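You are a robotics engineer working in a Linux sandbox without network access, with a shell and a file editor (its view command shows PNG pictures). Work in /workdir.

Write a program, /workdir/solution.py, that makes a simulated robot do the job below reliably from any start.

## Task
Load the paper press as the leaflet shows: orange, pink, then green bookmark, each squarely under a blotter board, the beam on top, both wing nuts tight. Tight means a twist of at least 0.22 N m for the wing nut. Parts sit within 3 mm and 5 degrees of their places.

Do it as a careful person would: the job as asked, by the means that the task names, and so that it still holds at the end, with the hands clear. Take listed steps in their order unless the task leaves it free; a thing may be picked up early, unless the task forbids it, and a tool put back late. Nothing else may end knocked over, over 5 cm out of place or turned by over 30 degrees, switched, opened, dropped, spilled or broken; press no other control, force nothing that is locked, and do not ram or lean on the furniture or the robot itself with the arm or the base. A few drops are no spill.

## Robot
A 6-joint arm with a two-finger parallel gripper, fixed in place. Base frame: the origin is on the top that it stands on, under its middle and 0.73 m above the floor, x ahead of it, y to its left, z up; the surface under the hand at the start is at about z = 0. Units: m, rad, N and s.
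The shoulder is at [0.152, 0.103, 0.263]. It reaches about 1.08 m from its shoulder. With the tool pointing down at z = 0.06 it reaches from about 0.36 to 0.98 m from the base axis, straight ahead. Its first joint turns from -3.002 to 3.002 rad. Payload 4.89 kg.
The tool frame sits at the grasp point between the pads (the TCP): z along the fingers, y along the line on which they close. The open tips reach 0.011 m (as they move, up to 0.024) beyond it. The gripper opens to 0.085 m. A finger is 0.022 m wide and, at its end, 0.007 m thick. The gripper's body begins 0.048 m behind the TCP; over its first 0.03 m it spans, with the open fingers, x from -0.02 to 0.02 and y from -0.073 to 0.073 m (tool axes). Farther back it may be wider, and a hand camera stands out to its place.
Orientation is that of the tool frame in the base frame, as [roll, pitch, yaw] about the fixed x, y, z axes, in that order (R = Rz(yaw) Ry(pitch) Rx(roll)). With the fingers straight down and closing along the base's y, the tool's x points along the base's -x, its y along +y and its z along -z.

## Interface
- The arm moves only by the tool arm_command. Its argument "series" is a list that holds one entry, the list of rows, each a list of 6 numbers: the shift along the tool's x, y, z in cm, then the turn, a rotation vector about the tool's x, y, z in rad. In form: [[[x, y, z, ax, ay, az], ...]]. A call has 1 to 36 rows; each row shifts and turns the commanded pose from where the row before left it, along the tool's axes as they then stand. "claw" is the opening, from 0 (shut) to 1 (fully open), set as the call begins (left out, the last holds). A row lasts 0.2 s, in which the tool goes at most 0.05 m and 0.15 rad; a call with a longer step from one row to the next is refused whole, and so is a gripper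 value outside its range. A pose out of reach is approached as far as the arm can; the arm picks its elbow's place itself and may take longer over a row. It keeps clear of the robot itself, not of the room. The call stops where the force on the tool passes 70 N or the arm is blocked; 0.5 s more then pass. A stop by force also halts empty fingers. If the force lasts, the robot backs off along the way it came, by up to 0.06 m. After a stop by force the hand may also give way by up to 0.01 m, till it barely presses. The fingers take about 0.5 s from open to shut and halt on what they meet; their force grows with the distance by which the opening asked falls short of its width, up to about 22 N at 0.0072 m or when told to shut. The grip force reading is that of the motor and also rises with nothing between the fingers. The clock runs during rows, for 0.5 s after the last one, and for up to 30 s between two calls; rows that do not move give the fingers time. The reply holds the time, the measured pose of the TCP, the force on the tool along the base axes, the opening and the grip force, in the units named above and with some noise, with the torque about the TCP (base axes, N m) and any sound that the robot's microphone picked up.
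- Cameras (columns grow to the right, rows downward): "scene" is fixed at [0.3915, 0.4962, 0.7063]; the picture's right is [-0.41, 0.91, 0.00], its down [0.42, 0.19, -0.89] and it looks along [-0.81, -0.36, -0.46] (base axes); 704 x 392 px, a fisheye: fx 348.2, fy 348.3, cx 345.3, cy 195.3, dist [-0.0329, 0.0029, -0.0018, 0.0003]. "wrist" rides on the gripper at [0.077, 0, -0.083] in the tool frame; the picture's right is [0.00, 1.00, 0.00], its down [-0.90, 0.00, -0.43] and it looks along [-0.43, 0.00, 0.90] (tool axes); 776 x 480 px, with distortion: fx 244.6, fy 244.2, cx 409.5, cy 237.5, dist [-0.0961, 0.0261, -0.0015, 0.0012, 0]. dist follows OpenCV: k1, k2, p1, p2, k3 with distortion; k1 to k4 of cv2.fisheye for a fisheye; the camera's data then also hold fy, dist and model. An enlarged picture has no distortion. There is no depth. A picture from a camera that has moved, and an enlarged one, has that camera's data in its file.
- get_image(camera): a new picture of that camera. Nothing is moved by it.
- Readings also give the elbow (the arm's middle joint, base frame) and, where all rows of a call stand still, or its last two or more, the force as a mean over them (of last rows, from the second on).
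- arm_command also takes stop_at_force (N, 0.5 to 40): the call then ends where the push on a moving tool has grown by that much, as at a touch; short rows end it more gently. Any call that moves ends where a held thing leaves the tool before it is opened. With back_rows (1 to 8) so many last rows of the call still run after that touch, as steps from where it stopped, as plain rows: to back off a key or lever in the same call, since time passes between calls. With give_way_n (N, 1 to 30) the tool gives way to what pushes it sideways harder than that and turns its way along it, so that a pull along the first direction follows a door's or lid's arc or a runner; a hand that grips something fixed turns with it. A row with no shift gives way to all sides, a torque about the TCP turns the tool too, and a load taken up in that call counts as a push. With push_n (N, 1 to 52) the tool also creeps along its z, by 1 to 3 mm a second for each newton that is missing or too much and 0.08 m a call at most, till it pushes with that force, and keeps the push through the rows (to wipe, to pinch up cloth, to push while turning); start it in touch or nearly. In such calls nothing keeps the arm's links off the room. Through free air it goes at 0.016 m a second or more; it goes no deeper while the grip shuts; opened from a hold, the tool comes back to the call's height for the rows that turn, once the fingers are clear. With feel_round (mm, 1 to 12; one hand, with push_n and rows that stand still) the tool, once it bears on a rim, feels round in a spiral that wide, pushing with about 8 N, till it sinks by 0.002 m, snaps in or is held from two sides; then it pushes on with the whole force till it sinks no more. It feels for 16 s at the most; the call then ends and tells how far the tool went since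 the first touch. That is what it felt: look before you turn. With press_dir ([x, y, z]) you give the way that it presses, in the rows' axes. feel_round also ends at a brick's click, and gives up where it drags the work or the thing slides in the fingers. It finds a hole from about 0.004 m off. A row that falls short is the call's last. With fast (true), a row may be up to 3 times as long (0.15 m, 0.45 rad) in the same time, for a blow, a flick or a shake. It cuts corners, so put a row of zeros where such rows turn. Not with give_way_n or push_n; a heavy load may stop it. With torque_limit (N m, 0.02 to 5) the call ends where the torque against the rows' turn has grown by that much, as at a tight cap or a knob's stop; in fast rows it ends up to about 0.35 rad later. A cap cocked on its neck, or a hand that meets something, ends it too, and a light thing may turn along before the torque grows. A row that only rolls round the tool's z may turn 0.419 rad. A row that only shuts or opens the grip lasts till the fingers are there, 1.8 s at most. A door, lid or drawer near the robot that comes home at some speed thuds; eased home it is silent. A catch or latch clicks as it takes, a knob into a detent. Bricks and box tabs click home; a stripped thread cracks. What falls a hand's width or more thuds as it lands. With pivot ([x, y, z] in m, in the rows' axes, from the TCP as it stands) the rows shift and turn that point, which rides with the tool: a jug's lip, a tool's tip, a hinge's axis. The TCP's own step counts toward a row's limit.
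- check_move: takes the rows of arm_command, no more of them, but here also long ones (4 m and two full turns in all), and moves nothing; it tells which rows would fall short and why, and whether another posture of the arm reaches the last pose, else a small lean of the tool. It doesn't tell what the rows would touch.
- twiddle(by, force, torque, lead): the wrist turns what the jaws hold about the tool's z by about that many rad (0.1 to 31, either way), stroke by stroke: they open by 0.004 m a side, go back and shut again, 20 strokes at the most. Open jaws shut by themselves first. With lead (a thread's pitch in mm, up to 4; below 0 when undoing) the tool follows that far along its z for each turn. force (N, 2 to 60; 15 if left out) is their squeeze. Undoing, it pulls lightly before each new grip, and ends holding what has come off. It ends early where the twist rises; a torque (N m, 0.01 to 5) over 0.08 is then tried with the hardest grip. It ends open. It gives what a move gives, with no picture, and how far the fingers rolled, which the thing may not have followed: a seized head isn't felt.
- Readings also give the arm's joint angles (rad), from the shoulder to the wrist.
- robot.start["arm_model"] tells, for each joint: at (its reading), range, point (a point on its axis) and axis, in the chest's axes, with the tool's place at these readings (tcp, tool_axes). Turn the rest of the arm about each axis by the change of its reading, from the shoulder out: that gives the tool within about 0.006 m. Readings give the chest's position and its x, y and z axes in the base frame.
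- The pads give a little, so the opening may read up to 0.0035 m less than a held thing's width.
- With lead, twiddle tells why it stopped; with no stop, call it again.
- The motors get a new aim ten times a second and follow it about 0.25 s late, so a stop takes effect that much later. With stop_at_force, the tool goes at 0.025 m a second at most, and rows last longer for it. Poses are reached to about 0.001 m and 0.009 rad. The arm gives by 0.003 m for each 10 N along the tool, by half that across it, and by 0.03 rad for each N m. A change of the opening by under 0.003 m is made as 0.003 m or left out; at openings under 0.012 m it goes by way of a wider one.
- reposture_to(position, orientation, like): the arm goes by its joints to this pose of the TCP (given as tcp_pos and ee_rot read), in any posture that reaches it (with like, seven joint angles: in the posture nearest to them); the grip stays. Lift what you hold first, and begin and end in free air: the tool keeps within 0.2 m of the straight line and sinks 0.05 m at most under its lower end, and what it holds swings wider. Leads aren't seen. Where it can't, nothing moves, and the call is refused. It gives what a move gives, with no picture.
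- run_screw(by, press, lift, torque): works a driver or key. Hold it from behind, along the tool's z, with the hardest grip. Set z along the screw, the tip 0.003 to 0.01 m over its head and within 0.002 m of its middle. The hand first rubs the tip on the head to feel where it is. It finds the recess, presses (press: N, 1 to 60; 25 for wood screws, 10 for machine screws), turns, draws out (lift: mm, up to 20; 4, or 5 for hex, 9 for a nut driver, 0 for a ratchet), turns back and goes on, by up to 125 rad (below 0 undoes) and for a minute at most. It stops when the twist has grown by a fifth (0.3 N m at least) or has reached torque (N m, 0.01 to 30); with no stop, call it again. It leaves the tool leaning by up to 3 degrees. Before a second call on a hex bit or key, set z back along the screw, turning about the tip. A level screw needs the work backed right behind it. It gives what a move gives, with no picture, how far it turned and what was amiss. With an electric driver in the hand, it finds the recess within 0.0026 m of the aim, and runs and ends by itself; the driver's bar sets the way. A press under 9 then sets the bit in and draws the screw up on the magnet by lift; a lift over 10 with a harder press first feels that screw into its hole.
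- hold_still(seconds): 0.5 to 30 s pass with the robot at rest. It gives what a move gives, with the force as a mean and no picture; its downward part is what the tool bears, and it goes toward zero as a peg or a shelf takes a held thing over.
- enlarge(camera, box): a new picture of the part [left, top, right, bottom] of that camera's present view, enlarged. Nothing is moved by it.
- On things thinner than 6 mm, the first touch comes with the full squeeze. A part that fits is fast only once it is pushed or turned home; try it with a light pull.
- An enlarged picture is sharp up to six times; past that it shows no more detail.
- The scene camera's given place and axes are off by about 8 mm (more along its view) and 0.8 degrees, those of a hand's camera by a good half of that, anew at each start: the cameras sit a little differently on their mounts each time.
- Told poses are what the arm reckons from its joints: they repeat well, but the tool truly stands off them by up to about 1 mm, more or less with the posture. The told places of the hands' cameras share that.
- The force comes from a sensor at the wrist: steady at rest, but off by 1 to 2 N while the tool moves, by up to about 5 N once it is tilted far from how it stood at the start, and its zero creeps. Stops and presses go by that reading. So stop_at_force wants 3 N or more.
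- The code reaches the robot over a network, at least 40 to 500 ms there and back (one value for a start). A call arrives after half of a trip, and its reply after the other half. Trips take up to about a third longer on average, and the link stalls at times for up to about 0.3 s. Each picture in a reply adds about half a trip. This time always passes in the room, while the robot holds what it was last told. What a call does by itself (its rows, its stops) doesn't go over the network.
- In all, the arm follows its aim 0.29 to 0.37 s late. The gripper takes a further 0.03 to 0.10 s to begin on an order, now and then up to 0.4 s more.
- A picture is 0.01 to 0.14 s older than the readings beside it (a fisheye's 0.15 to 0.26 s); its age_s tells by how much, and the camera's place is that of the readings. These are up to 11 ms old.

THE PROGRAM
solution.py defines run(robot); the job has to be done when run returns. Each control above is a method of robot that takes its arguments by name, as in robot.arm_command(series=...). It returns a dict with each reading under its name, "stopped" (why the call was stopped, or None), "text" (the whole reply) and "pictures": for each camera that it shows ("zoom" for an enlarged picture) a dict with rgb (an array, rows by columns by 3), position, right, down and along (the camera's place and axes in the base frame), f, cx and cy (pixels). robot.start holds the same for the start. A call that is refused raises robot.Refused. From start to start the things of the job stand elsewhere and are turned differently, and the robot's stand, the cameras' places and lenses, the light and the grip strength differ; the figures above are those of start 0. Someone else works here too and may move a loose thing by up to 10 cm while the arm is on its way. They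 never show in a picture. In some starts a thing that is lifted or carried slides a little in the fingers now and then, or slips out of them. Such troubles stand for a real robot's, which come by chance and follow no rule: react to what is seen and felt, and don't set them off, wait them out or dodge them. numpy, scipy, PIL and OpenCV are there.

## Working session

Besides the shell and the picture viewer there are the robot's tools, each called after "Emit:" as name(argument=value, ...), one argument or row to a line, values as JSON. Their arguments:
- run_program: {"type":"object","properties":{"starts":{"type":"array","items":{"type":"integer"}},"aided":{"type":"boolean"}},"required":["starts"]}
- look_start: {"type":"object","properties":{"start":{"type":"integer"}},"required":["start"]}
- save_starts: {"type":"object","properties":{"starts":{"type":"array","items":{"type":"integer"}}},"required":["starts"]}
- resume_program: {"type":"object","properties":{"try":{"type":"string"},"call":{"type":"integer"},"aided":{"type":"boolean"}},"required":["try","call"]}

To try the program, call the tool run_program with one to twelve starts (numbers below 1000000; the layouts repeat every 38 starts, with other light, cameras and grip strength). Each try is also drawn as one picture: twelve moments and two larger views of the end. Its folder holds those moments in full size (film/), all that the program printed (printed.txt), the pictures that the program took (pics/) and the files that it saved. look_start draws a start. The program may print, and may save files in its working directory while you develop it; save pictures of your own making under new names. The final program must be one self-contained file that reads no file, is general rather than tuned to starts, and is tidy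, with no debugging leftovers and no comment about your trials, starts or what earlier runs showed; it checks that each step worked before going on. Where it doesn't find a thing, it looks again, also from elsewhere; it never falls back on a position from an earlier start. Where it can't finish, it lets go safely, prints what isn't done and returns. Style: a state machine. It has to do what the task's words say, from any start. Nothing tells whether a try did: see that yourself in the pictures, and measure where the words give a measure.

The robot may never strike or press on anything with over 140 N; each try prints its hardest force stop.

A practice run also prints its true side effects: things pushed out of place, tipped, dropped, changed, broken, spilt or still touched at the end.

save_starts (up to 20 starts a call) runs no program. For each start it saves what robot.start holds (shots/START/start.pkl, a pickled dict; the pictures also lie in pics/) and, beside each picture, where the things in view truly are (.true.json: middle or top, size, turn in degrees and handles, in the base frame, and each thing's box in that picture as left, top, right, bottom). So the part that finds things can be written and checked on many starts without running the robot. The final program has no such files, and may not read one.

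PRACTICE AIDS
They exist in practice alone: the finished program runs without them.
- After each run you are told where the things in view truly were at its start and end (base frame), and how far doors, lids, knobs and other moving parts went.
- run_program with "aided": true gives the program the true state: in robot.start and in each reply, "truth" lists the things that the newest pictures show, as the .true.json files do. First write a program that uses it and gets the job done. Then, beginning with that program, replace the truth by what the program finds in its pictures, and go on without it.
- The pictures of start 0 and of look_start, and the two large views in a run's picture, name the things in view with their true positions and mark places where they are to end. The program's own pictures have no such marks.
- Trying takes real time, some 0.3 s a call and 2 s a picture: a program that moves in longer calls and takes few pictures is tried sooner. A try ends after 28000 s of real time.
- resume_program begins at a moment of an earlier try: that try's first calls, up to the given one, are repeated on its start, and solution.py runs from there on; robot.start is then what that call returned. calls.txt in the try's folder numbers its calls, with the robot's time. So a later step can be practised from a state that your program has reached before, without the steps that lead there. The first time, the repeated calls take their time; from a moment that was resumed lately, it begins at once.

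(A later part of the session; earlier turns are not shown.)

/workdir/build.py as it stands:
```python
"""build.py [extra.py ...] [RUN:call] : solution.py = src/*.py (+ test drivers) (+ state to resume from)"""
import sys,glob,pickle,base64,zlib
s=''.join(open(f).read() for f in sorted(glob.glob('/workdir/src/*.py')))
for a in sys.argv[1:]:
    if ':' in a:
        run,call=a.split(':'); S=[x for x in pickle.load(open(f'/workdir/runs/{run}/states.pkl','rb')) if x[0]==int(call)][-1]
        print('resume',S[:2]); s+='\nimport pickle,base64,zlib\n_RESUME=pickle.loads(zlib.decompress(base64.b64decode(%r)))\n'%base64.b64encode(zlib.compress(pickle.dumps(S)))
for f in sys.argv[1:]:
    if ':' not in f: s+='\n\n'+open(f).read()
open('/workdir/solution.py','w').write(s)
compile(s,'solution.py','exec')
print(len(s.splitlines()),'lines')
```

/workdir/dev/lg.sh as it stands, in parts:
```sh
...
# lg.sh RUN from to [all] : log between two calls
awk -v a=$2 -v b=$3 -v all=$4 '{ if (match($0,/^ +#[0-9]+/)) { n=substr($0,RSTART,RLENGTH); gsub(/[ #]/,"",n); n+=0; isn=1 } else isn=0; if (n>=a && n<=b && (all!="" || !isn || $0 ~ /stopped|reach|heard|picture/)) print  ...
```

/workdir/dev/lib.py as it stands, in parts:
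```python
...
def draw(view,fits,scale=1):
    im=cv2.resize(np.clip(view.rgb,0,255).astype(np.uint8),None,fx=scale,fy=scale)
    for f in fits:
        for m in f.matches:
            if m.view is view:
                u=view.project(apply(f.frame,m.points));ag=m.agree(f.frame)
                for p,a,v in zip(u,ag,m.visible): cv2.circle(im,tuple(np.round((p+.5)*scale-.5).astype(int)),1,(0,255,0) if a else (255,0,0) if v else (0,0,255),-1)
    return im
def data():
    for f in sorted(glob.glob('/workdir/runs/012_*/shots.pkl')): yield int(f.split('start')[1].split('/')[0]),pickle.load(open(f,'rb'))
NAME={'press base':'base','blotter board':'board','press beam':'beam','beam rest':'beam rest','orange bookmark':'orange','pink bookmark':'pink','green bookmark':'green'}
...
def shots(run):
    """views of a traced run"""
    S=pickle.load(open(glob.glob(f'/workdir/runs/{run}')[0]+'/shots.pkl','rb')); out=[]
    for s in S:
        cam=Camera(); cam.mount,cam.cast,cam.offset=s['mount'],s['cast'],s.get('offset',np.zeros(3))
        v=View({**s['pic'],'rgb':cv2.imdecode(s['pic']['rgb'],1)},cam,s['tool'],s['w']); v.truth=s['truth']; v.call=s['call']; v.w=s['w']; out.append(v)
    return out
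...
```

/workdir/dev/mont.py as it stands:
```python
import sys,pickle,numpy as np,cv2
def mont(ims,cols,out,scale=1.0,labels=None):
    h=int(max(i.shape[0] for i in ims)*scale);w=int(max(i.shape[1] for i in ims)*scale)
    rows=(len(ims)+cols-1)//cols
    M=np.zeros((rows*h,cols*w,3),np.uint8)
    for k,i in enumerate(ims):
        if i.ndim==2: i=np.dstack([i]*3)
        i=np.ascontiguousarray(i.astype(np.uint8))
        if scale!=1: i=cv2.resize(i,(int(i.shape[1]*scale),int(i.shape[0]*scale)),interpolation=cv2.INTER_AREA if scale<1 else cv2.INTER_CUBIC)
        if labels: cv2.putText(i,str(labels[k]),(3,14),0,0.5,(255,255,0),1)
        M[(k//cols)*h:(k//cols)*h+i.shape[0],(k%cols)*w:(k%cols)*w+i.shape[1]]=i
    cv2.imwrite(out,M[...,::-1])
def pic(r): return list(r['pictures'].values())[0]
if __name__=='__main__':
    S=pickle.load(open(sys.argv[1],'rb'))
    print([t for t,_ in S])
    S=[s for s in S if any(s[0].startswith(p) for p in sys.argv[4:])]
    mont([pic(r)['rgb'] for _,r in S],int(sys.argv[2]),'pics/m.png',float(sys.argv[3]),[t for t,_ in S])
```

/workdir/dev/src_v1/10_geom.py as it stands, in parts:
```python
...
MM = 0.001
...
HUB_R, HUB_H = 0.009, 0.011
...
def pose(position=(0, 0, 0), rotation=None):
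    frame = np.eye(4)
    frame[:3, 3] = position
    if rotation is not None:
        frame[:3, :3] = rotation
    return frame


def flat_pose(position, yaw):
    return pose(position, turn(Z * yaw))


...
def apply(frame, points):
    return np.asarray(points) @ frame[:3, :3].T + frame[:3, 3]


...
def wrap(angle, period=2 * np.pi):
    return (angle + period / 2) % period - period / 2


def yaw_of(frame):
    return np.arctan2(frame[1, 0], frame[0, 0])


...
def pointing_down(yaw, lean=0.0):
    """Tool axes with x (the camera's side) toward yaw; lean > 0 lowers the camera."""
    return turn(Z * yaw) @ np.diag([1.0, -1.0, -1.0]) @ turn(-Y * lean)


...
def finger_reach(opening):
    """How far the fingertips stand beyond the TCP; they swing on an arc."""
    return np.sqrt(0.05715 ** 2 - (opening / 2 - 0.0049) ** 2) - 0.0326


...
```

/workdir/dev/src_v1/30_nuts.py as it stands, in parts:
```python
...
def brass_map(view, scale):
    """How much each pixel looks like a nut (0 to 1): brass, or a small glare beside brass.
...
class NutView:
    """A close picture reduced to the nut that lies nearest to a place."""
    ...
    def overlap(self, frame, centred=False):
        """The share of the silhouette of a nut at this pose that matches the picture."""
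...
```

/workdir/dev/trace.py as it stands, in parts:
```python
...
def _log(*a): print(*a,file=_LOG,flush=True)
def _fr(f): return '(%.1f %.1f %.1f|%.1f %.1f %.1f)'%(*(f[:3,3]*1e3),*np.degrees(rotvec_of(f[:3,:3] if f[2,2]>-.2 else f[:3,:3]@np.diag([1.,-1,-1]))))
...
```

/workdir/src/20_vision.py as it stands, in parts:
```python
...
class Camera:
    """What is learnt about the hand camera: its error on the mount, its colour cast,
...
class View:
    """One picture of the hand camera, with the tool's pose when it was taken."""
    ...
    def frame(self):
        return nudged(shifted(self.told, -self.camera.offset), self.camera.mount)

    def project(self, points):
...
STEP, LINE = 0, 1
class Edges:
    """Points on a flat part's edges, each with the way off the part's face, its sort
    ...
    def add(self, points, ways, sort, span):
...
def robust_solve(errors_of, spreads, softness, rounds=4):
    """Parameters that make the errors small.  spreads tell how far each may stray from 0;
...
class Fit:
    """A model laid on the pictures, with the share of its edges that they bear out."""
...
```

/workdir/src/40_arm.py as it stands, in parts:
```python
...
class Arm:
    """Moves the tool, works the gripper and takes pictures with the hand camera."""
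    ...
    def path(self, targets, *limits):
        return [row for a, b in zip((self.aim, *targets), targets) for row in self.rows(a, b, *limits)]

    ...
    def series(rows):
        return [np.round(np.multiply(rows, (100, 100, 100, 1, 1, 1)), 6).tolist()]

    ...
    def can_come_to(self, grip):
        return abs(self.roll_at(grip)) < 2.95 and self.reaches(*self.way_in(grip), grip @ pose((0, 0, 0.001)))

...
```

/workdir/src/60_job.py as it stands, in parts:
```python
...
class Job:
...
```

View /workdir/pics/m.png

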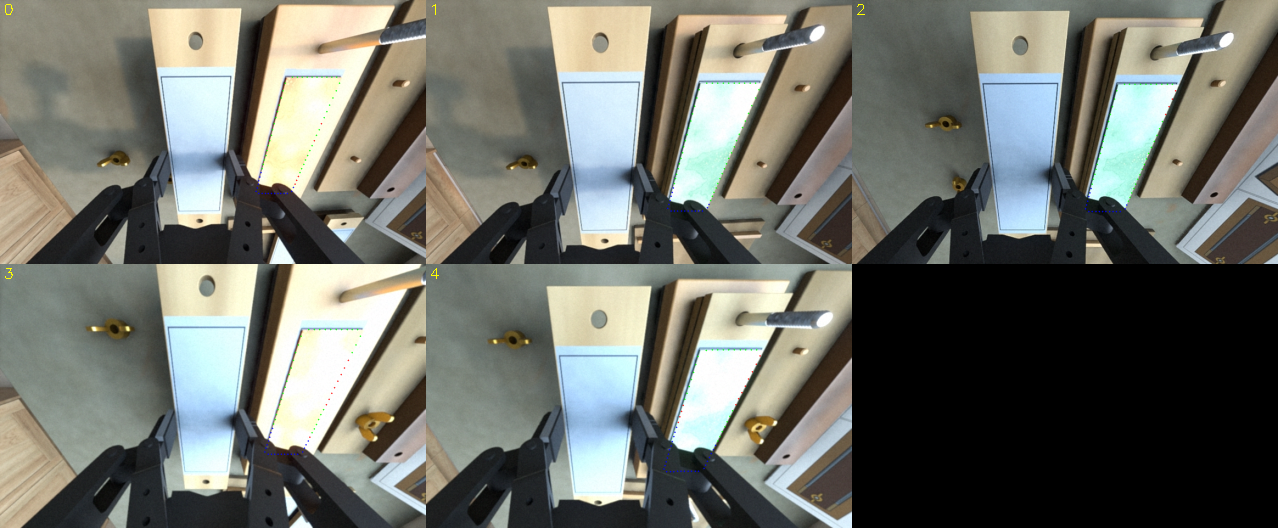

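```bash
cd /workdir && grep -A12 "> inspect green" runs/019_start11/log.txt | cut -c1-150 | head -16; cat >> dev/trace.py <<'EOF'
def _reaches(s,*targets):
    t=s.robot.check_move(series=s.series(s.path(targets,0.2,0.4)))['text']; ok='fall short' not in t
    if not ok: _log('   unreachable',_fr(targets[-1]),t.replace('\n',' ')[:200])
    return ok
Arm.reaches=_reaches
EOF
cat > dev/x_reach.py <<'EOF'
def _take(self):
    arm=self.arm
    for lean in (0,-.25,-.5,-.7):
        print(lean,end=': ')
        for along in (0,-.025,-.04,-.055,-.066):
            g=self.part@pose((along,0,-.0045),pointing_down(0,lean))@pose((0,0,-finger_reach(.05)))
            print(int(arm.can_come_to(g)),end='')
        print()
Job.take_part=_take
EOF
python build.py 033_start11:192 dev/x_reach.py dev/trace.py
```

```text
resume (192, 'take_part')
1739 linesgrep: runs/019_start11/log.txt: No such file or directory
```

Emit:
resume_program(
  try="033_start11",
  call=192,
  aided=true,
)

```text
start 11: the program ran to its end; ended at 320 s after 20 calls; force stops 0; side effects: none; picture: runs/034_start11/film.png
truly, at the start (base frame, m): press base middle [0.256, -0.44, 0.046], turned -89.0 degrees; orange bookmark middle [0.294, -0.173, 0.017], turned -95.0 degrees; blotter board middle [0.219, -0.728, 0.02], turned -86.0 degrees; pink bookmark middle [0.376, -0.181, 0.017], turned -95.0 degrees; blotter board middle [0.301, -0.722, 0.02], turned -86.0 degrees; green bookmark middle [0.212, -0.166, 0.017], turned -95.0 degrees; blotter board middle [0.383, -0.716, 0.02], turned -86.0 degrees; press beam middle [0.419, -0.428, 0.017], turned -87.0 degrees; wing nut middle [0.135, -0.447, 0.009], turned 53.0 degrees; wing nut middle [0.07, -0.492, 0.009], turned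 -33.0 degrees; beam rest middle [0.389, -0.429, 0.008], turned -87.0 degrees; bookmark rest middle [0.294, -0.173, 0.008], turned -95.0 degrees
truly, at the end (base frame, m): press base middle [0.256, -0.44, 0.046], turned -89.0 degrees; blotter board middle [0.219, -0.728, 0.02], turned -86.0 degrees; blotter board middle [0.256, -0.44, 0.046], turned -89.0 degrees; green bookmark middle [0.212, -0.166, 0.017], turned -95.0 degrees; blotter board middle [0.256, -0.441, 0.036], turned -89.0 degrees; press beam middle [0.419, -0.428, 0.017], turned -87.0 degrees; wing nut middle [0.05, -0.603, 0.011], turned 179.0 degrees; wing nut middle [0.05, -0.527, 0.011], turned -179.0 degrees; bookmark rest middle [0.294, -0.173, 0.008], turned -95.0 degrees; beam rest middle [0.389, -0.429, 0.008], turned -87.0 degrees; press leaflet middle [0.562, -0.434, 0.133], turned -90.0 degrees; orange t-shirt middle [0.301, 0.153, 0.036], its own corners (two of the hem, then the upper outer ends) [[0.305, 0.074, 0.005], [0.297, 0.146, 0.005], [0.399, 0.202, 0.005], [0.224, 0.098, 0.005]], the middle of its top edge [0.324, 0.237, 0.009], 21% lying open; shirt basket middle [0.31, 0.15, 0.043], turned 0.0 degrees
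0: 00000
-0.25: 00001
-0.5: 00011
-0.7: 00111
```

```bash
cd /workdir && grep unreachable runs/034_start11/log.txt | cut -c1-260; python - <<'EOF'
import pickle
s=pickle.load(open('/workdir/shots/11/start.pkl','rb')); m=s['arm_model']
import numpy as np
for k in ('at','range','point','axis'): print(k,np.round(m[k],3).tolist())
print(m['tcp'])
EOF
grep -B3 -A8 "green" runs/020_start11/log.txt | grep "#" | head -12 | cut -c1-120
```

```text
   unreachable (211.8 -165.3 32.6|0.0 0.0 84.8) would fall short: row 2, 3 (row 2: the arm would meet the robot's body; short by 0.049 m and 0.0 rad; no clear posture reaches the last pose from here; it does with the tool turned by [0.209, 0.175, 0
   unreachable (209.5 -190.2 32.6|0.0 0.0 84.8) would fall short: row 2, 3 (row 2: the arm would meet the robot's body; short by 0.035 m and 0.0 rad; no clear posture reaches the last pose from here; it does with the tool turned by [0.017, 0.262, 0
   unreachable (208.1 -205.1 32.6|0.0 0.0 84.8) would fall short: row 2, 3 (row 2: the arm would meet the robot's body; short by 0.024 m and 0.0 rad; no clear posture reaches the last pose from here; it does with the tool turned by [0.017, 0.262, 0
   unreachable (206.8 -220.0 32.6|0.0 0.0 84.8) would fall short: row 2, 3 (row 2: the arm would meet the robot's body; short by 0.013 m and 0.0 rad; no clear posture reaches the last pose from here; it does with the tool turned by [0.017, 0.262, 0
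   unreachable (205.8 -231.0 32.6|0.0 0.0 84.8) would fall short: row 3 (row 3: the arm would meet the robot's body; short by 0.044 m and 0.0 rad; no clear posture reaches the last pose from here; it does with the tool turned by [0.017, 0.262, 0.0]
   unreachable (211.3 -170.2 32.0|10.6 -11.6 84.3) would fall short: row 2, 3 (row 2: the arm would meet the robot's body; short by 0.008 m and 0.0 rad; no clear posture reaches the last pose from here; it does with the tool turned by [0.017, 0.244, 0
   unreachable (209.0 -195.1 32.0|10.6 -11.6 84.3) would fall short: row 2, 3 (row 2: the arm would meet the robot's body; short by 0.007 m and 0.0 rad; no clear posture reaches the last pose from here; it does with the tool turned by [0.017, 0.244, 0
   unreachable (207.7 -210.0 32.0|10.6 -11.6 84.3) would fall short: row 2, 3 (row 2: the arm would meet the robot's body; short by 0.005 m and 0.0 rad; no clear posture reaches the last pose from here; it does with the tool turned by [0.017, 0.244, 0
   unreachable (206.3 -224.9 32.0|10.6 -11.6 84.3) would fall short: row 3 (row 3: the arm would meet the robot's body; short by 0.012 m and 0.0 rad; no clear posture reaches the last pose from here; it does with the tool turned by [0.017, 0.244, 0.07
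   unreachable (210.9 -174.8 30.2|21.2 -23.2 82.9) would fall short: row 3, 4 (row 3: the arm would meet the robot's body; short by 0.019 m and 0.0 rad; no clear posture reaches the last pose from here; it does with the tool turned by [0.017, 0.227, 0
   unreachable (208.6 -199.7 30.2|21.2 -23.2 82.9) would fall short: row 3, 4 (row 3: the arm would meet the robot's body; short by 0.005 m and 0.0 rad; no clear posture reaches the last pose from here; it does with the tool turned by [0.017, 0.227, 0
   unreachable (207.3 -214.6 30.2|21.2 -23.2 82.9) would fall short: row 4 (row 4: the arm would meet the robot's body; short by 0.012 m and 0.0 rad; no clear posture reaches the last pose from here; it does with the tool turned by [0.017, 0.227, 0.12
   unreachable (210.6 -178.0 27.9|29.6 -32.4 81.0) would fall short: row 3, 4 (row 3: the arm would meet the robot's body; short by 0.024 m and 0.0 rad; no clear posture reaches the last pose from here; it does with the tool turned by [0.017, 0.192, 0
   unreachable (208.3 -202.9 27.9|29.6 -32.4 81.0) would fall short: row 4 (row 4: the arm would meet the robot's body; short by 0.017 m and 0.0 rad; no clear posture reaches the last pose from here; it does with the tool turned by [0.017, 0.192, 0.17
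at [-1.623, -0.153, 0.0, 1.98, 1.826, 1.571, -1.623]
range [[-2.967, 2.967], [-1.658, 1.955], [0.0, 0.0], [0.035, 2.862], [-1.152, 4.765], [-2.967, 2.967], [-3.054, 3.054]]
point [[0.06, 0.0, 0.0], [0.198, -0.007, 0.0], [0.198, -0.007, 0.0], [0.07, 0.064, 0.42], [0.051, -0.315, 0.321], [0.177, -0.321, 0.321], [0.172, -0.421, 0.22]]
axis [[0.0, 0.0, 1.0], [0.999, -0.052, 0.0], [0.0, 0.0, 0.0], [0.999, -0.052, 0.0], [-0.999, 0.052, 0.0], [0.052, 0.999, 0.001], [-0.001, 0.001, -1.0]]
[0.1721, -0.4208, 0.0785]
      #180 t308.7 (251.4 -224.1 139.0|0.1 0.1 84.9) w66.3 g0.1 F[-0.3  0.   0. ] Tz0.000 q6 0.33 
      #181 picture 55
      #201 t314.8 (204.2 -238.3 133.1|9.2 -10.5 84.6) w60.5 g0.0 F[0.2 0.6 0.6] Tz-0.010 q6 0.10 
      #202 t316.6 (204.3 -233.3 46.3|9.3 -9.9 84.6) w60.5 g0.1 F[0.3 0.1 0.5] Tz0.020 q6 0.11 
      #203 t317.9 (205.3 -232.9 45.5|9.3 -9.9 84.6) w60.5 g0.0 F[ 0.2 -0.2  0.4] Tz0.030 q6 0.11 
      #219 t340.0 (255.0 -451.0 154.8|0.1 -0.3 90.5) w72.5 g0.1 F[ 0.8  0.4 -0.2] Tz0.000 q6 0.12 mean force: [0.86, 0.4
      #220 t341.2 (255.1 -450.8 185.1|0.1 -0.3 90.5) w72.5 g0.0 F[ 0.2  0.  -0.6] Tz-0.020 q6 0.12 
      #221 t342.4 (254.6 -450.1 166.2|0.1 -0.3 90.5) w66.3 g0.1 F[0.8 0.7 0.5] Tz0.020 q6 0.12 
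      #222 picture 60
      #224 t344.3 (255.5 -439.3 167.4|0.3 0.3 90.5) w60.5 g0.0 F[-0.1  0.1 -0.1] Tz0.000 q6 0.13 
      #225 t345.9 (255.7 -439.3 80.6|0.0 0.3 90.0) w60.5 g0.0 F[0.2 0.5 0. ] Tz0.010 q6 0.14 
      #226 t347.1 (254.4 -438.7 79.7|0.0 0.3 90.0) w60.5 g0.0 F[0.4 0.3 0. ] Tz0.010 q6 0.14 
```

```bash
cd /workdir && n=$(grep -n "came down on something" runs/033_start0/log.txt | head -1 | cut -d: -f1); sed -n "$((n-45)),$((n+75))p" runs/033_start0/log.txt | grep -v "picture\|^>" | sed 's/the force on the tool changed.*/FORCE/; s/ mean force.*//; s/^ \+/ /' | cut -c1-140
```

```text
 < inspect (371.6 -820.9 23.4|0.0 0.0 92.1)  (0.2s)
 < find_part take_part  (1.7s)
== STATE take_part at call 170
 #172 t266.1 (371.6 -820.8 136.6|-0.0 0.2 91.7) w66.4 g0.1 F[-0.7  0.4 -1. ] Tz0.010 q6 0.18 
 #173 t267.9 (371.6 -820.9 55.0|0.1 0.1 91.7) w66.4 g0.1 F[-0.4  0.4 -0.7] Tz0.020 q6 0.18 
 #174 t269.8 (371.7 -821.4 35.9|0.1 0.1 92.2) w66.4 g0.0 F[-0.2  0.2 -0.4] Tz0.020 q6 0.17 
 #175 t271.4 (371.7 -821.5 36.2|0.0 0.0 92.2) w56.0 g22.1 F[-0.2  0.1 -0.8] Tz0.000 q6 0.17
 #176 t273.3 (371.4 -821.3 55.8|0.0 0.0 92.2) w56.0 g21.6 F[ 0.   0.3 -1.6] Tz0.000 q6 0.17 
 < measure_held 0.0003 (0.3 -0.1 12.9|-0.1 -0.0 0.1) (0.8s)
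 < take_part carry_part  (0.9s)
== STATE carry_part at call 177
 < way_clear True  (0.0s)
 #179 t276.7 (153.7 -706.5 68.3|-0.1 0.1 92.8) w0.0 g16.2 F[-0.1  0.3 -1.1] Tz0.000 q6 -0.11 stopped in row 8: the held thing left the tool;
 ! carry SETBACK stopped in row 8: the held thing left the tool
 ! carry_part SETBACK stopped in row 8: the held thing left the tool
== STATE recover at call 179
 #180 t278.4 (153.9 -706.7 68.5|-0.2 0.0 92.8) w47.6 g0.1 F[-0.3  0.3 -0.8] Tz0.010 q6 -0.11
 #181 t279.6 (153.9 -706.3 98.6|-0.2 0.2 92.8) w47.6 g0.1 F[-0.2  0.2 -1.1] Tz-0.010 q6 -0.11 
 < recover choose  (0.0s)
== STATE find_part at call 181
 #182 t281.1 (109.3 -720.4 140.1|-0.2 0.0 92.8) w71.6 g0.0 F[ 0.2  0.4 -0.9] Tz0.020 q6 -0.17 
 #184 t282.5 (154.2 -718.2 140.1|-0.1 0.1 92.8) w71.6 g0.0 F[-0.6  0.3 -0.9] Tz0.000 q6 -0.10 
 < find_parts [(140.7 -777.6 12.1|-6.5 -6.2 88.0)]  (2.9s)
 #187 t287.6 (95.2 -787.9 139.9|0.0 0.0 88.2) w71.6 g0.0 F[ 0.   0.5 -0.7] Tz0.020 q6 -0.09 
 #189 t289.2 (140.7 -789.3 139.9|0.0 0.0 88.2) w71.6 g0.0 F[-0.6  0.3 -1. ] Tz0.020 q6 -0.04 
 < inspect (140.6 -777.5 11.7|-6.5 -6.2 88.0)  (3.4s)
 < find_part take_part  (3.4s)
== STATE take_part at call 190
 #192 t291.2 (133.2 -777.7 124.0|-6.4 -6.2 88.1) w65.7 g0.0 F[-0.3  0.1 -0.8] Tz0.010 q6 -0.09 
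 #193 t293.0 (136.5 -777.3 43.6|-6.4 -6.2 88.1) w65.7 g0.1 F[-0.4  0.3 -0.8] Tz-0.010 q6 -0.09 
 #194 t294.4 (137.2 -777.3 35.7|-6.5 -6.3 88.1) w66.0 g0.1 F[-0.8 -0.3  0.1] Tz0.000 q6 -0.09 stopped in row 4: FORCE
 ! take_part SETBACK the fingers came down on something at the board
== STATE recover at call 194
 #195 t296.0 (137.3 -777.3 35.8|-6.5 -6.3 88.1) w74.0 g0.1 F[-0.2  0.2 -1. ] Tz-0.010 q6 -0.09
 #196 t297.1 (137.2 -777.4 65.5|-6.5 -6.3 88.1) w74.0 g0.1 F[-0.3  0.6 -1.2] Tz-0.020 q6 -0.09 
 < recover choose  (0.0s)
== STATE find_part at call 196
 #197 t298.9 (94.9 -787.8 139.9|-0.2 0.0 88.3) w74.0 g0.0 F[ 0.1  0.3 -0.7] Tz0.010 q6 -0.10 
 #199 t300.5 (140.6 -789.4 140.2|-0.1 0.1 88.3) w74.0 g0.0 F[-0.1  0.1 -0.9] Tz-0.020 q6 -0.04 
 < inspect (140.5 -777.5 11.8|-6.5 -6.2 88.0)  (0.2s)
 < find_part take_part  (0.2s)
== STATE take_part at call 200
 #202 t302.4 (134.1 -752.8 124.0|-6.5 -6.0 87.6) w66.0 g0.1 F[ 0.   0.4 -0.9] Tz-0.020 q6 -0.09 
 #203 t304.2 (137.5 -752.6 43.2|-6.5 -6.0 87.7) w66.0 g0.0 F[-0.3  0.5 -0.9] Tz-0.010 q6 -0.08 
 #204 t305.6 (138.1 -752.7 35.8|-6.6 -6.2 87.9) w66.0 g0.1 F[-0.7  0.  -0.1] Tz-0.020 q6 -0.09 stopped in row 4: FORCE
 ! take_part SETBACK the fingers came down on something at the board
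== STATE recover at call 204
 #205 t307.2 (138.2 -752.7 35.8|-6.6 -6.2 87.9) w74.0 g0.1 F[-0.2  0.1 -1. ] Tz-0.020 q6 -0.09
 #206 t308.4 (137.6 -752.3 65.8|-6.6 -6.2 87.9) w74.0 g0.0 F[-0.2  0.  -1.3] Tz-0.010 q6 -0.09 
 < recover choose  (0.0s)
== STATE find_part at call 206
 #207 t310.1 (95.6 -788.4 140.0|-0.1 -0.2 88.0) w74.0 g0.1 F[ 0.1  0.2 -0.6] Tz-0.020 q6 -0.09 
 #209 t311.5 (139.4 -790.2 140.2|0.0 -0.2 88.0) w74.0 g0.1 F[-0.2  0.4 -0.8] Tz0.020 q6 -0.04 
 < inspect (140.5 -777.6 11.8|-6.5 -6.2 88.0)  (0.2s)
 < find_part take_part  (0.2s)
== STATE take_part at call 210
 < take_part drag_part  (0.0s)
== STATE drag_part at call 211
 #212 t313.1 (140.7 -777.6 136.4|-0.2 -0.2 88.4) w0.0 g16.0 F[-0.3  0.2 -0.7] Tz0.020 q6 -0.04 
 #213 t314.8 (140.4 -777.9 50.6|-0.1 -0.2 88.4) w0.0 g16.2 F[ 0.1  0.4 -0.3] Tz0.020 q6 -0.04 
 #214 t316.6 (140.6 -778.2 36.6|-0.2 -0.2 88.4) w0.0 g16.2 F[-0.4 -0.1  0.5] Tz0.020 q6 -0.04 stopped in row 6: FORCE
 #215 t322.2 (94.7 -777.0 31.9|-0.2 -0.2 88.4) w0.0 g12.5 F[ 1.1 -0.4  2.9] Tz0.000 q6 -0.10 
 #216 t323.4 (93.9 -776.8 59.6|-0.2 -0.2 88.4) w0.0 g16.4 F[-0.2 -0.2 -0.8] Tz-0.010 q6 -0.10 
 < drag_part find_part  (0.0s)
== STATE find_part at call 216
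 #217 t325.1 (50.6 -786.7 140.0|-0.1 -0.2 88.4) w72.4 g0.0 F[ 0.5  0.5 -0.7] Tz0.010 q6 -0.15 
 #219 t326.5 (95.8 -787.9 140.3|-0.0 -0.0 87.9) w72.4 g0.1 F[-0.1  0.4 -0.5] Tz0.000 q6 -0.09 
 < inspect (100.9 -776.4 7.4|0.1 0.0 88.1)  (0.3s)
 < find_part take_part  (0.3s)
== STATE take_part at call 220
 #222 t328.4 (100.0 -777.0 119.8|-0.0 -0.0 87.9) w66.4 g0.1 F[ 0.1  0.2 -0.3] Tz0.020 q6 -0.09 
 #223 t330.0 (101.1 -776.1 38.9|0.4 0.2 88.4) w66.4 g0.0 F[-0.1  0.3 -0.3] Tz0.020 q6 -0.09 
 #224 t331.9 (101.1 -775.9 20.0|0.4 0.2 88.4) w66.4 g0.0 F[-0.1 -0.2 -0.1] Tz0.030 q6 -0.09 
 #225 t333.5 (101.1 -776.3 20.3|0.1 0.1 88.4) w56.0 g21.4 F[0.1 0.2 0. ] Tz0.030 q6 -0.09
 #226 t335.4 (101.1 -776.2 39.6|0.2 -0.0 88.4) w56.0 g21.5 F[ 0.1  0.3 -1.9] Tz-0.010 q6 -0.09 
 < measure_held 0.0005 (-0.6 -0.2 12.7|-0.2 -0.1 0.3) (0.7s)
 < take_part carry_part  (0.8s)
== STATE carry_part at call 227
 < way_clear True  (0.0s)
 #229 t339.3 (147.3 -549.7 68.3|0.5 -0.1 92.9) w56.0 g21.8 F[ 0.   0.  -1.5] Tz0.000 q6 -0.13
 < carry None  (0.0s)
 < is_seated True  (0.0s)
 < press_is_unchanged True  (0.1s)
 < measure_held 0.0002 (-0.8 -0.2 12.7|-0.3 -0.2 0.2) (0.1s)
```

```bash
cd /workdir && n=$(grep -n "a wing nut was not found" runs/033_start0/log.txt | head -1 | cut -d: -f1); sed -n "$((n-75)),$((n+2))p" runs/033_start0/log.txt | grep -v "^      #.* t[0-9]\|brass_spots" | sed 's/^ \+/ /' | cut -c1-140; echo; n=$(grep -n "a wing nut was not found" runs/033_start14/log.txt | head -1 | cut -d: -f1); sed -n "$((n-95)),$((n+2))p" runs/033_start14/log.txt | grep -v "^      #.* t[0-9]\|brass_spots" | sed 's/^ \+/ /' | cut -c1-140; grep "STATE find_nut\|< inspect_nut" runs/033_start0/log.txt | head -12
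```

```text
> turn_nut 0 3.1416 0.3000
 < turn_nut False  (0.0s)
 < screw_down screw_down  (0.0s)
== STATE screw_down at call 470
> screw_down
> leave_nut
 < leave_nut None  (0.0s)
 < screw_down choose  (0.0s)
== STATE find_nut at call 472
> find_nut
> inspect_nut [  51. -526.   10.]
 #474 picture 117
 #476 picture 118
 #478 picture 119
 < find_nut None  (0.2s)
 #479 picture 120
 #481 picture 121
 #483 picture 122
 #485 picture 123
 < fit_nut None  (1.8s)
 < find_nut None  (2.4s)
 #486 picture 124
 < inspect_nut None  (3.1s)
> inspect_nut [  51. -627.    9.]
 #488 picture 125
 #490 picture 126
 #492 picture 127
 < fit_nut None  (1.1s)
 < find_nut None  (1.7s)
 #493 picture 128
 #495 picture 129
 #497 picture 130
 #499 picture 131
 < fit_nut None  (1.0s)
 < find_nut None  (1.4s)
 #500 picture 132
 < inspect_nut None  (3.5s)
 < brass_seen [[  54. -624.   12.] [  52. -526.   12.]]  (0.1s)
 #502 picture 133
 < brass_seen []  (0.1s)
 #504 picture 134
 < brass_seen [[  52. -628.   12.]]  (0.1s)
 #506 picture 135
 < brass_seen [[  50. -626.   12.]]  (0.1s)
 #508 picture 136
 < brass_seen [[  52. -628.   12.]]  (0.1s)
 ! find_nut SETBACK a wing nut was not found
== STATE recover at call 508
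> recover

 #24 picture 11
 #26 picture 12
 < inspect (414.8 -580.3 24.6|1.3 1.0 90.1)  (0.2s)
 < survey choose  (7.4s)
== STATE find_nut at call 26
> find_nut
 < brass_seen [[ 348. -554.   12.] [ 356. -630.   12.]]  (0.1s)
> inspect_nut [ 348. -554.   12.]
 #28 picture 13
 #30 picture 14
 #32 picture 15
 < fit_nut Fit(340.6 -549.5 16.8|75.1 55.5 55.7) s0.70 seen1.00 [0.71 0.47 0.89]  (2.1s)
 < find_nut Fit(340.6 -549.5 16.8|75.1 55.5 55.7) s0.70 seen1.00 [0.71 0.47 0.89]  (2.6s)
 < inspect_nut (340.6 -549.5 16.8|75.1 55.5 55.7)  (2.7s)
 < find_nut take_nut  (2.8s)
== STATE take_nut at call 32
> take_nut
 < take_nut park_nut tips True stands True span 0.0411 (358.2 -555.2 39.6|0.0 0.0 -18.0) (1.0s)
== STATE park_nut at call 39
> park_nut
 < park_nut find_nut  (0.0s)
== STATE find_nut at call 46
> find_nut
> inspect_nut [  50. -520.   13.]
 #48 picture 16
 #50 picture 17
 #52 picture 18
 < fit_nut Fit(50.7 -525.5 -1.1|1.2 -4.5 -178.6) s0.71 seen1.00 [0.57 0.72 0.92]  (2.0s)
 < fit_nut Fit(50.3 -524.6 0.0|0.0 0.0 -177.8) s0.61 seen1.00 [0.71 0.62 0.45]  (0.1s)
 < find_nut Fit(50.3 -524.6 0.0|0.0 0.0 -177.8) s0.61 seen1.00 [0.71 0.62 0.45]  (2.8s)
 < inspect_nut (50.3 -524.6 0.0|0.0 0.0 -177.8)  (3.0s)
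 < find_nut choose  (3.0s)
== STATE find_nut at call 52
> find_nut
 #54 picture 19
 < brass_seen [[  50. -524.   12.]]  (0.1s)
 #56 picture 20
 < brass_seen [[  54. -520.   12.] [ 302. -384.   12.]]  (0.1s)
> inspect_nut [ 302. -384.   12.]
 #58 picture 21
 #60 picture 22
 #62 picture 23
 < find_nut None  (0.2s)
 #63 picture 24
 #65 picture 25
 #67 picture 26
 #69 picture 27
 < find_nut None  (0.2s)
 #70 picture 28
 < inspect_nut None  (0.9s)
 #72 picture 29
 < brass_seen [[  56. -532.   12.]]  (0.1s)
 #74 picture 30
 < brass_seen [[  50. -524.   12.]]  (0.1s)
 #76 picture 31
 < brass_seen []  (0.1s)
 ! find_nut SETBACK a wing nut was not found
== STATE recover at call 76
> recover
== STATE find_nut at call 26
  < inspect_nut (92.8 -637.7 8.1|21.1 -120.2 -117.6)  (2.9s)
== STATE find_nut at call 46
  < inspect_nut (51.4 -527.8 -1.6|3.6 -5.4 -178.3)  (2.7s)
== STATE find_nut at call 52
  < inspect_nut (362.8 -666.1 8.7|73.5 -65.4 -67.0)  (2.8s)
== STATE find_nut at call 76
  < inspect_nut (46.8 -608.9 7.8|-89.9 -16.1 -16.1)  (2.7s)
== STATE find_nut at call 98
  < inspect_nut (50.3 -609.8 7.6|-19.9 118.2 116.4)  (2.5s)
== STATE find_nut at call 126
  < inspect_nut (50.8 -627.2 -1.2|-1.4 0.6 89.4)  (5.2s)
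```

```bash
cd /workdir && python - <<'EOF'
exec(open('/workdir/dev/lib.py').read())
V=shots('033_start0'); W=shots('033_start14')
ims=[]
for v in [V[125],V[126],V[127],W[19],W[29]]:
    sc=v.focal[0]*MM/(v.frame[2,3]-.012)
    ims+=[v.rgb,np.dstack([brass_map(v,sc)*255]*3)]
mont(ims,4,'/workdir/pics/m.png',.45,range(10))
EOF
```

```text
(no output)
```

View /workdir/pics/m.png

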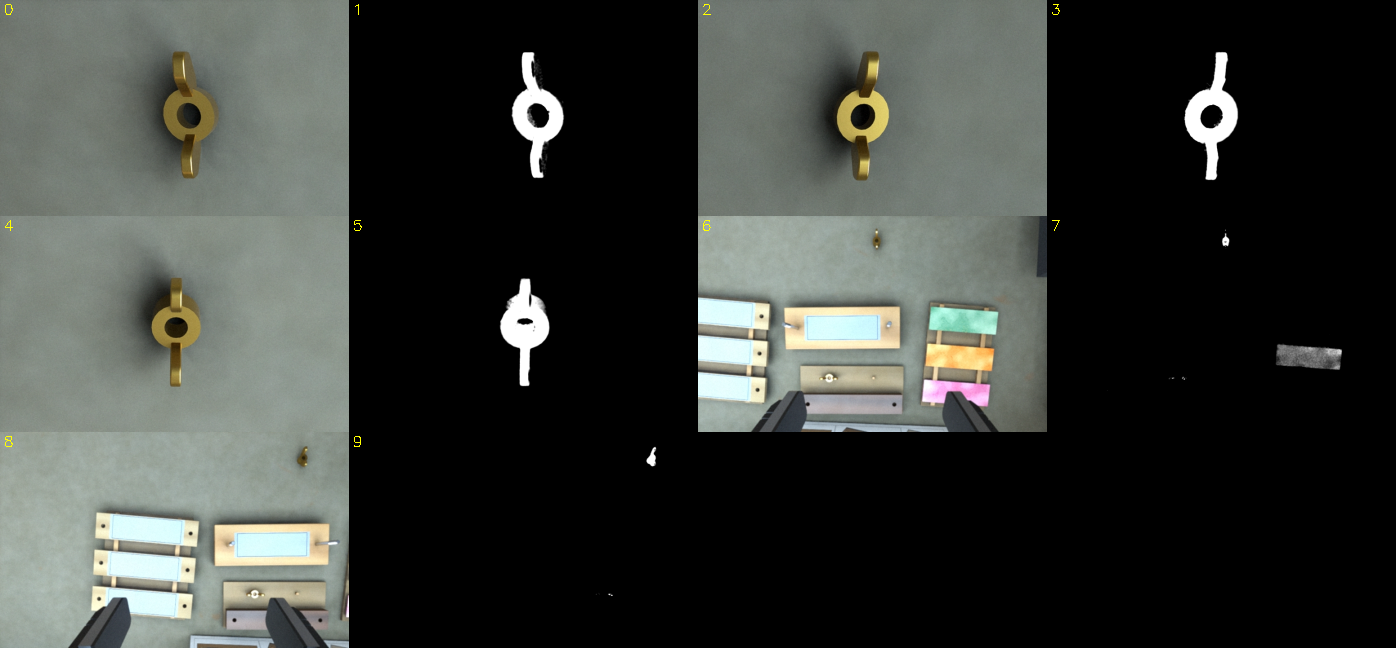

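```bash
cd /workdir && ls dev; cat > dev/nutset.py <<'EOF'
"""collects triplets of close nut views from traced runs -> dev/nutset.pkl"""
exec(open('/workdir/dev/lib.py').read())
import re,os
out=[]; seen=set()
for d in sorted(glob.glob('/workdir/runs/*/log.txt')):
    run=d.split('/')[-2]
    if int(run[:3])<20: continue
    L=open(d).read().split('\n'); S=None; cur=None
    for l in L:
        if l.startswith('> inspect_nut'): cur=[]
        elif cur is not None and ' picture ' in l: cur.append(int(l.split()[-1]))
        elif cur is not None and l.strip().startswith('< find_nut'):
            if S is None: S=pickle.load(open(d.replace('log.txt','shots.pkl'),'rb'))
            tri=[S[i] for i in cur[-3:]]
            place=(tri[2]['tool'][:3,3]-(0,.03,.125))
            T=[t for s in tri for t in (s['truth'] or []) if t['name']=='wing nut' and np.linalg.norm(np.array(t['centre'][:2])-place[:2])<.03]
            if T:
                t=T[0]; key=(run.split('_')[1],round(t['centre'][0],2),round(t['centre'][1],2),round(t['yaw']/20),round(t['tilt']/20))
                if key not in seen: seen.add(key); out.append(dict(run=run,idx=cur[-3:],shots=tri,place=place,truth=t))
            cur=[]
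        elif l.strip().startswith('< inspect_nut'): cur=None
pickle.dump(out,open('/workdir/dev/nutset.pkl','wb')); print(len(out),sorted({o['run'].split('_')[1] for o in out}))
EOF
python dev/nutset.py; cat >> dev/lib.py <<'EOF'
def view_from(s):
    cam=Camera(); cam.mount,cam.cast,cam.offset=s['mount'],s['cast'],s.get('offset',np.zeros(3))
    v=View({**s['pic'],'rgb':cv2.imdecode(s['pic']['rgb'],1)},cam,s['tool'],s['w']); v.truth=s['truth']; v.call=s['call']; v.w=s['w']; return v
EOF
python - <<'EOF'
exec(open('/workdir/dev/lib.py').read())
D=pickle.load(open('/workdir/dev/nutset.pkl','rb'))
ims=[];lab=[]
for i,d in enumerate(D):
    v=view_from(d['shots'][0]); c=v.project(np.array(d['truth']['centre'])).astype(int); r=int(v.focal[0]*.032/.22)
    ims.append(cv2.resize(cv2.getRectSubPix(v.rgb,(2*r,2*r),tuple(map(float,c))),(150,150))); lab.append(i)
mont(ims,9,'/workdir/pics/m.png',1,lab)
EOF
```

```text
base.py
cal.pkl
e1.py
e2.py
lg.sh
lib.py
meas.py
meas2.py
meas3.py
mont.py
show.py
src_v1
sub.py
t_a.py
t_b.py
t_c.py
t_cal.py
t_plan.py
t_side.py
trace.py
x0.npy
x1.npy
x_cal.py
x_free.py
x_pinch.py
x_reach.py
x_set.py
x_stick.py
x_thread.py
56 ['start0', 'start1', 'start11', 'start14', 'start28', 'start7']
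```

View /workdir/pics/m.png

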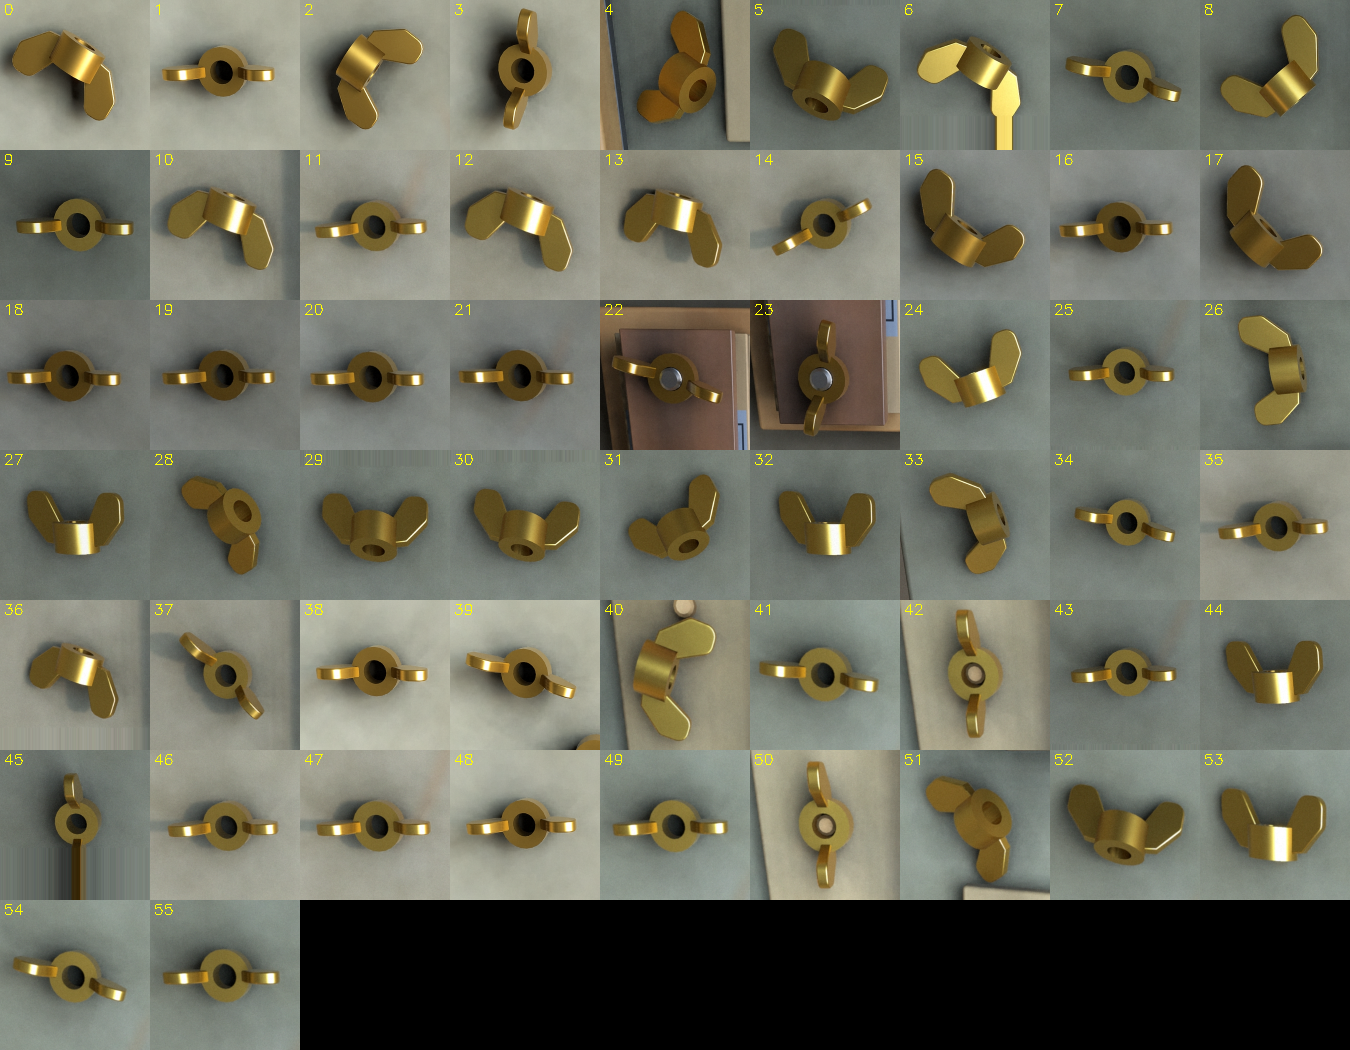

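```bash
cd /workdir && cat > dev/t_top.py <<'EOF'
exec(open('/workdir/dev/lib.py').read())
D=pickle.load(open('/workdir/dev/nutset.pkl','rb'))
def top_model(ro=.0085,ri=.0042,y=.0017):
    m=Edges(); a=np.radians([35,50,65,80,100,115,130,145]); 
    for side in (-1,1):
        rays=np.stack([np.cos(a),side*np.sin(a),0*a],1)
        m.add(ro*rays+HUB_H*Z,rays,STEP,.4)
    a=np.arange(14)*np.pi/7; rays=np.stack([np.cos(a),np.sin(a),0*a],1); m.add(ri*rays+HUB_H*Z,-rays,STEP,.3)
    ridge=np.array([(12.5,21.5),(14,22),(15.5,22),(17,22),(18.5,21.4)])*MM
    for end in (-1,1):
        for side in (-1,1): m.add([(end*x,side*y,z) for x,z in ridge],[side*Y]*5,STEP,.5)
    return m
M=top_model(); ims=[];lab=[]
for i,d in enumerate(D):
    t=d['truth']; V=[view_from(s) for s in d['shots']]; place=d['place']
    close=[c for c in (NutView(v,place) for v in V) if c.valid]
    if len(close)<2: print(i,'invalid'); continue
    p=place+robust_solve(lambda x: np.concatenate([c.view.project(place+x)-c.centre for c in close]),[.03]*3,1e4)
    G=[flat_pose(p-Z*.012,yaw) for yaw in np.radians(np.arange(0,180,7.5))]
    g=max(G,key=lambda g:sum(c.overlap(g,True) for c in close))
    f=Fit(V,M,g,(.01,.01,.01,0,0,.2),(3,2,1.5,1,.7)); ov=np.mean([c.overlap(f.frame) for c in close])
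    c=apply(f.frame,(0,0,.011))
    print(i,t['tilt'],'s%.2f'%f.score,f.sides,'ov%.2f'%ov,*(((c-t['centre'])*1e3,'%.1f'%wrap(np.degrees(yaw_of(f.frame))-t['yaw'],180),'seed',(g[:3,3]-f.frame[:3,3])*1e3) if t['tilt']<5 else ()))
    if t['tilt']<5:
        im=draw(V[0],[f]); cc=V[0].project(c); r=int(V[0].focal[0]*.026/.22); ims.append(cv2.resize(cv2.getRectSubPix(im,(2*r,2*r),tuple(map(float,cc))),(210,210))); lab.append(i)
mont(ims[:24],6,'/workdir/pics/m.png',1,lab)
EOF
python dev/t_top.py
```

```text
0 90 s0.22 [0.38 0.25 0.21 0.13 0.07 0.2  0.2 ] ov0.53
1 0 s0.94 [0.67 1.   1.   1.   0.93 1.   1.  ] ov0.76 [-1.33  1.03 -0.31] -0.3 seed [-0.14  0.12 -0.87]
2 90 s0.24 [0.17 0.33 0.33 0.13 0.4  0.   0.13] ov0.53
3 0 s0.89 [0.42 0.92 1.   1.   1.   1.   1.  ] ov0.69 [-0.84  1.7   0.23] -0.2 seed [-0.13  0.72  0.02]
4 122 s0.33 [0.5  0.42 0.31 0.2  0.27 0.4  0.13] ov0.50
5 122 s0.29 [0.33 0.5  0.19 0.4  0.2  0.13 0.33] ov0.49
6 90 s0.26 [0.33 0.29 0.4  0.07 0.07 0.07 0.27] ov0.58
7 0 s0.88 [0.67 0.58 1.   1.   1.   1.   1.  ] ov0.76 [ 0.68 -0.47  0.31] 0.1 seed [-0.2   0.14 -1.17]
8 90 s0.31 [0.42 0.46 0.45 0.2  0.   0.2  0.  ] ov0.44
9 0 s0.84 [0.79 0.21 1.   1.   1.   1.   1.  ] ov0.76 [ 1.26 -0.27 -0.44] 0.5 seed [-0.13  0.49  0.24]
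10 90 s0.31 [0.42 0.29 0.38 0.2  0.13 0.27 0.27] ov0.53
11 0 s0.87 [0.54 0.67 1.   1.   1.   1.   1.  ] ov0.75 [-0.46 -0.56  0.29] -0.1 seed [-0.21  0.15 -0.94]
12 90 s0.27 [0.29 0.38 0.36 0.2  0.27 0.2  0.  ] ov0.51
13 90 s0.29 [0.33 0.38 0.36 0.33 0.07 0.13 0.27] ov0.54
14 0 s0.91 [0.96 0.54 1.   1.   0.93 1.   1.  ] ov0.75 [-0.43 -0.18  0.34] 0.5 seed [-0.05  0.18 -1.21]
15 90 s0.27 [0.25 0.25 0.4  0.33 0.13 0.07 0.2 ] ov0.42
16 0 s0.84 [0.62 0.46 1.   1.   0.93 1.   0.93] ov0.77 [-2.23 -0.9   0.09] 0.3 seed [-0.19  0.21 -0.62]
17 90 s0.23 [0.29 0.29 0.31 0.13 0.13 0.   0.27] ov0.43
18 0 s0.90 [0.71 0.67 1.   1.   1.   1.   1.  ] ov0.77 [-2.87 -0.64  0.11] 0.4 seed [-0.22  0.17 -0.89]
19 0 s0.87 [0.71 0.46 1.   1.   1.   1.   1.  ] ov0.76 [-1.22 -0.34 -0.07] -0.1 seed [-0.2   0.17 -0.92]
20 0 s0.86 [0.46 0.67 1.   1.   1.   1.   1.  ] ov0.77 [-1.73 -0.74  0.04] 0.0 seed [-0.23  0.16 -0.84]
21 0 s0.87 [0.5  0.67 1.   1.   1.   1.   1.  ] ov0.77 [-2.13 -0.24  0.01] -0.8 seed [-0.37  0.18 -0.94]
22 0 s0.83 [0.54 0.54 0.93 1.   1.   0.93 1.  ] ov0.71 [-1.78 -1.26  0.83] -0.0 seed [-0.49  0.37 -0.43]
23 0 s0.84 [0.58 0.62 0.93 0.93 0.93 1.   1.  ] ov0.61 [-1.55 -1.51  0.86] -0.5 seed [-0.11  0.28  0.22]
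24 90 s0.32 [0.46 0.25 0.38 0.4  0.4  0.2  0.  ] ov0.42
25 0 s0.87 [0.71 0.46 1.   1.   1.   1.   1.  ] ov0.75 [-0.18  0.88 -0.32] 0.3 seed [-0.15  0.28 -0.4 ]
26 90 s0.26 [0.42 0.21 0.36 0.13 0.07 0.27 0.13] ov0.46
27 90 s0.27 [0.12 0.33 0.26 0.2  0.27 0.6  0.13] ov0.40
28 122 s0.31 [0.25 0.5  0.38 0.2  0.13 0.33 0.2 ] ov0.61
29 122 s0.39 [0.46 0.54 0.4  0.4  0.27 0.27 0.27] ov0.47
30 122 s0.35 [0.42 0.38 0.36 0.27 0.47 0.07 0.4 ] ov0.45
31 122 s0.27 [0.33 0.21 0.33 0.13 0.2  0.33 0.2 ] ov0.47
32 90 s0.35 [0.38 0.5  0.43 0.13 0.27 0.27 0.2 ] ov0.40
33 90 s0.28 [0.42 0.42 0.36 0.07 0.13 0.2  0.07] ov0.47
34 0 s0.83 [0.62 0.33 1.   0.93 1.   1.   1.  ] ov0.75 [ 0.78  0.57 -0.17] 0.2 seed [-0.11  0.17 -0.67]
35 0 s0.86 [0.54 0.67 1.   1.   0.93 1.   0.93] ov0.75 [ 0.39 -0.83  0.18] -0.0 seed [-0.02  0.15 -0.89]
36 90 s0.26 [0.25 0.33 0.43 0.13 0.07 0.13 0.13] ov0.57
37 0 s0.85 [0.62 0.46 1.   1.   1.   1.   1.  ] ov0.73 [ 0.32 -0.15  0.08] 0.3 seed [-0.28  0.43 -0.75]
38 0 s0.89 [0.54 0.79 1.   1.   0.93 1.   1.  ] ov0.75 [-0.09  1.23 -0.61] -0.1 seed [-0.15  0.14 -0.77]
39 0 s0.87 [0.71 0.5  1.   1.   1.   1.   1.  ] ov0.75 [-0.29  0.7  -0.38] 0.1 seed [-0.33  0.08 -1.21]
40 90 s0.33 [0.38 0.42 0.48 0.13 0.27 0.13 0.13] ov0.51
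41 0 s0.84 [0.29 0.71 1.   1.   1.   1.   1.  ] ov0.78 [-0.61 -0.03 -0.13] 0.4 seed [-0.31  0.42 -0.36]
42 0 s0.84 [0.33 0.67 1.   1.   1.   1.   1.  ] ov0.75 [-0.69  0.15  0.51] 0.4 seed [-0.1   0.99 -0.66]
43 0 s0.87 [0.62 0.58 1.   1.   1.   1.   1.  ] ov0.75 [ 0.68  0.4  -0.66] -0.1 seed [-0.17  0.27 -0.43]
44 90 s0.22 [0.33 0.08 0.31 0.07 0.07 0.2  0.33] ov0.42
45 0 s0.82 [0.62 0.5  1.   1.   1.  ] ov0.75 [0.74 0.71 0.24] 0.7 seed [-0.08  2.54 -0.17]
46 0 s0.88 [0.62 0.62 1.   1.   1.   1.   1.  ] ov0.75 [ 0.33 -0.77  0.  ] -0.1 seed [-0.1   0.19 -0.72]
47 0 s0.85 [0.71 0.38 1.   1.   1.   1.   0.93] ov0.77 [ 0.71 -0.55 -0.32] 0.2 seed [-0.23  0.32 -0.26]
48 0 s0.89 [0.71 0.67 1.   1.   0.93 1.   1.  ] ov0.75 [-0.36  0.37 -0.52] 0.3 seed [-0.14  0.08 -0.81]
49 0 s0.84 [0.62 0.38 1.   1.   1.   1.   1.  ] ov0.78 [-0.62 -0.56 -0.44] 0.0 seed [-0.11  0.34 -0.61]
50 0 s0.79 [0.25 0.46 1.   1.   1.   1.   1.  ] ov0.74 [-0.56 -0.14  0.19] -0.1 seed [-0.13  0.98 -0.84]
51 122 s0.39 [0.38 0.62 0.26 0.47 0.47 0.27 0.33] ov0.59
52 122 s0.35 [0.46 0.42 0.33 0.33 0.2  0.27 0.4 ] ov0.46
53 90 s0.32 [0.33 0.25 0.48 0.33 0.13 0.13 0.33] ov0.41
54 0 s0.79 [0.46 0.38 1.   1.   0.87 1.   0.93] ov0.77 [-0.62 -0.58 -0.27] -0.1 seed [-0.27  0.23 -0.86]
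55 0 s0.86 [0.54 0.58 1.   1.   1.   1.   1.  ] ov0.78 [-0.16 -0.28  0.11] 0.3 seed [-0.18  0.33 -0.51]
```

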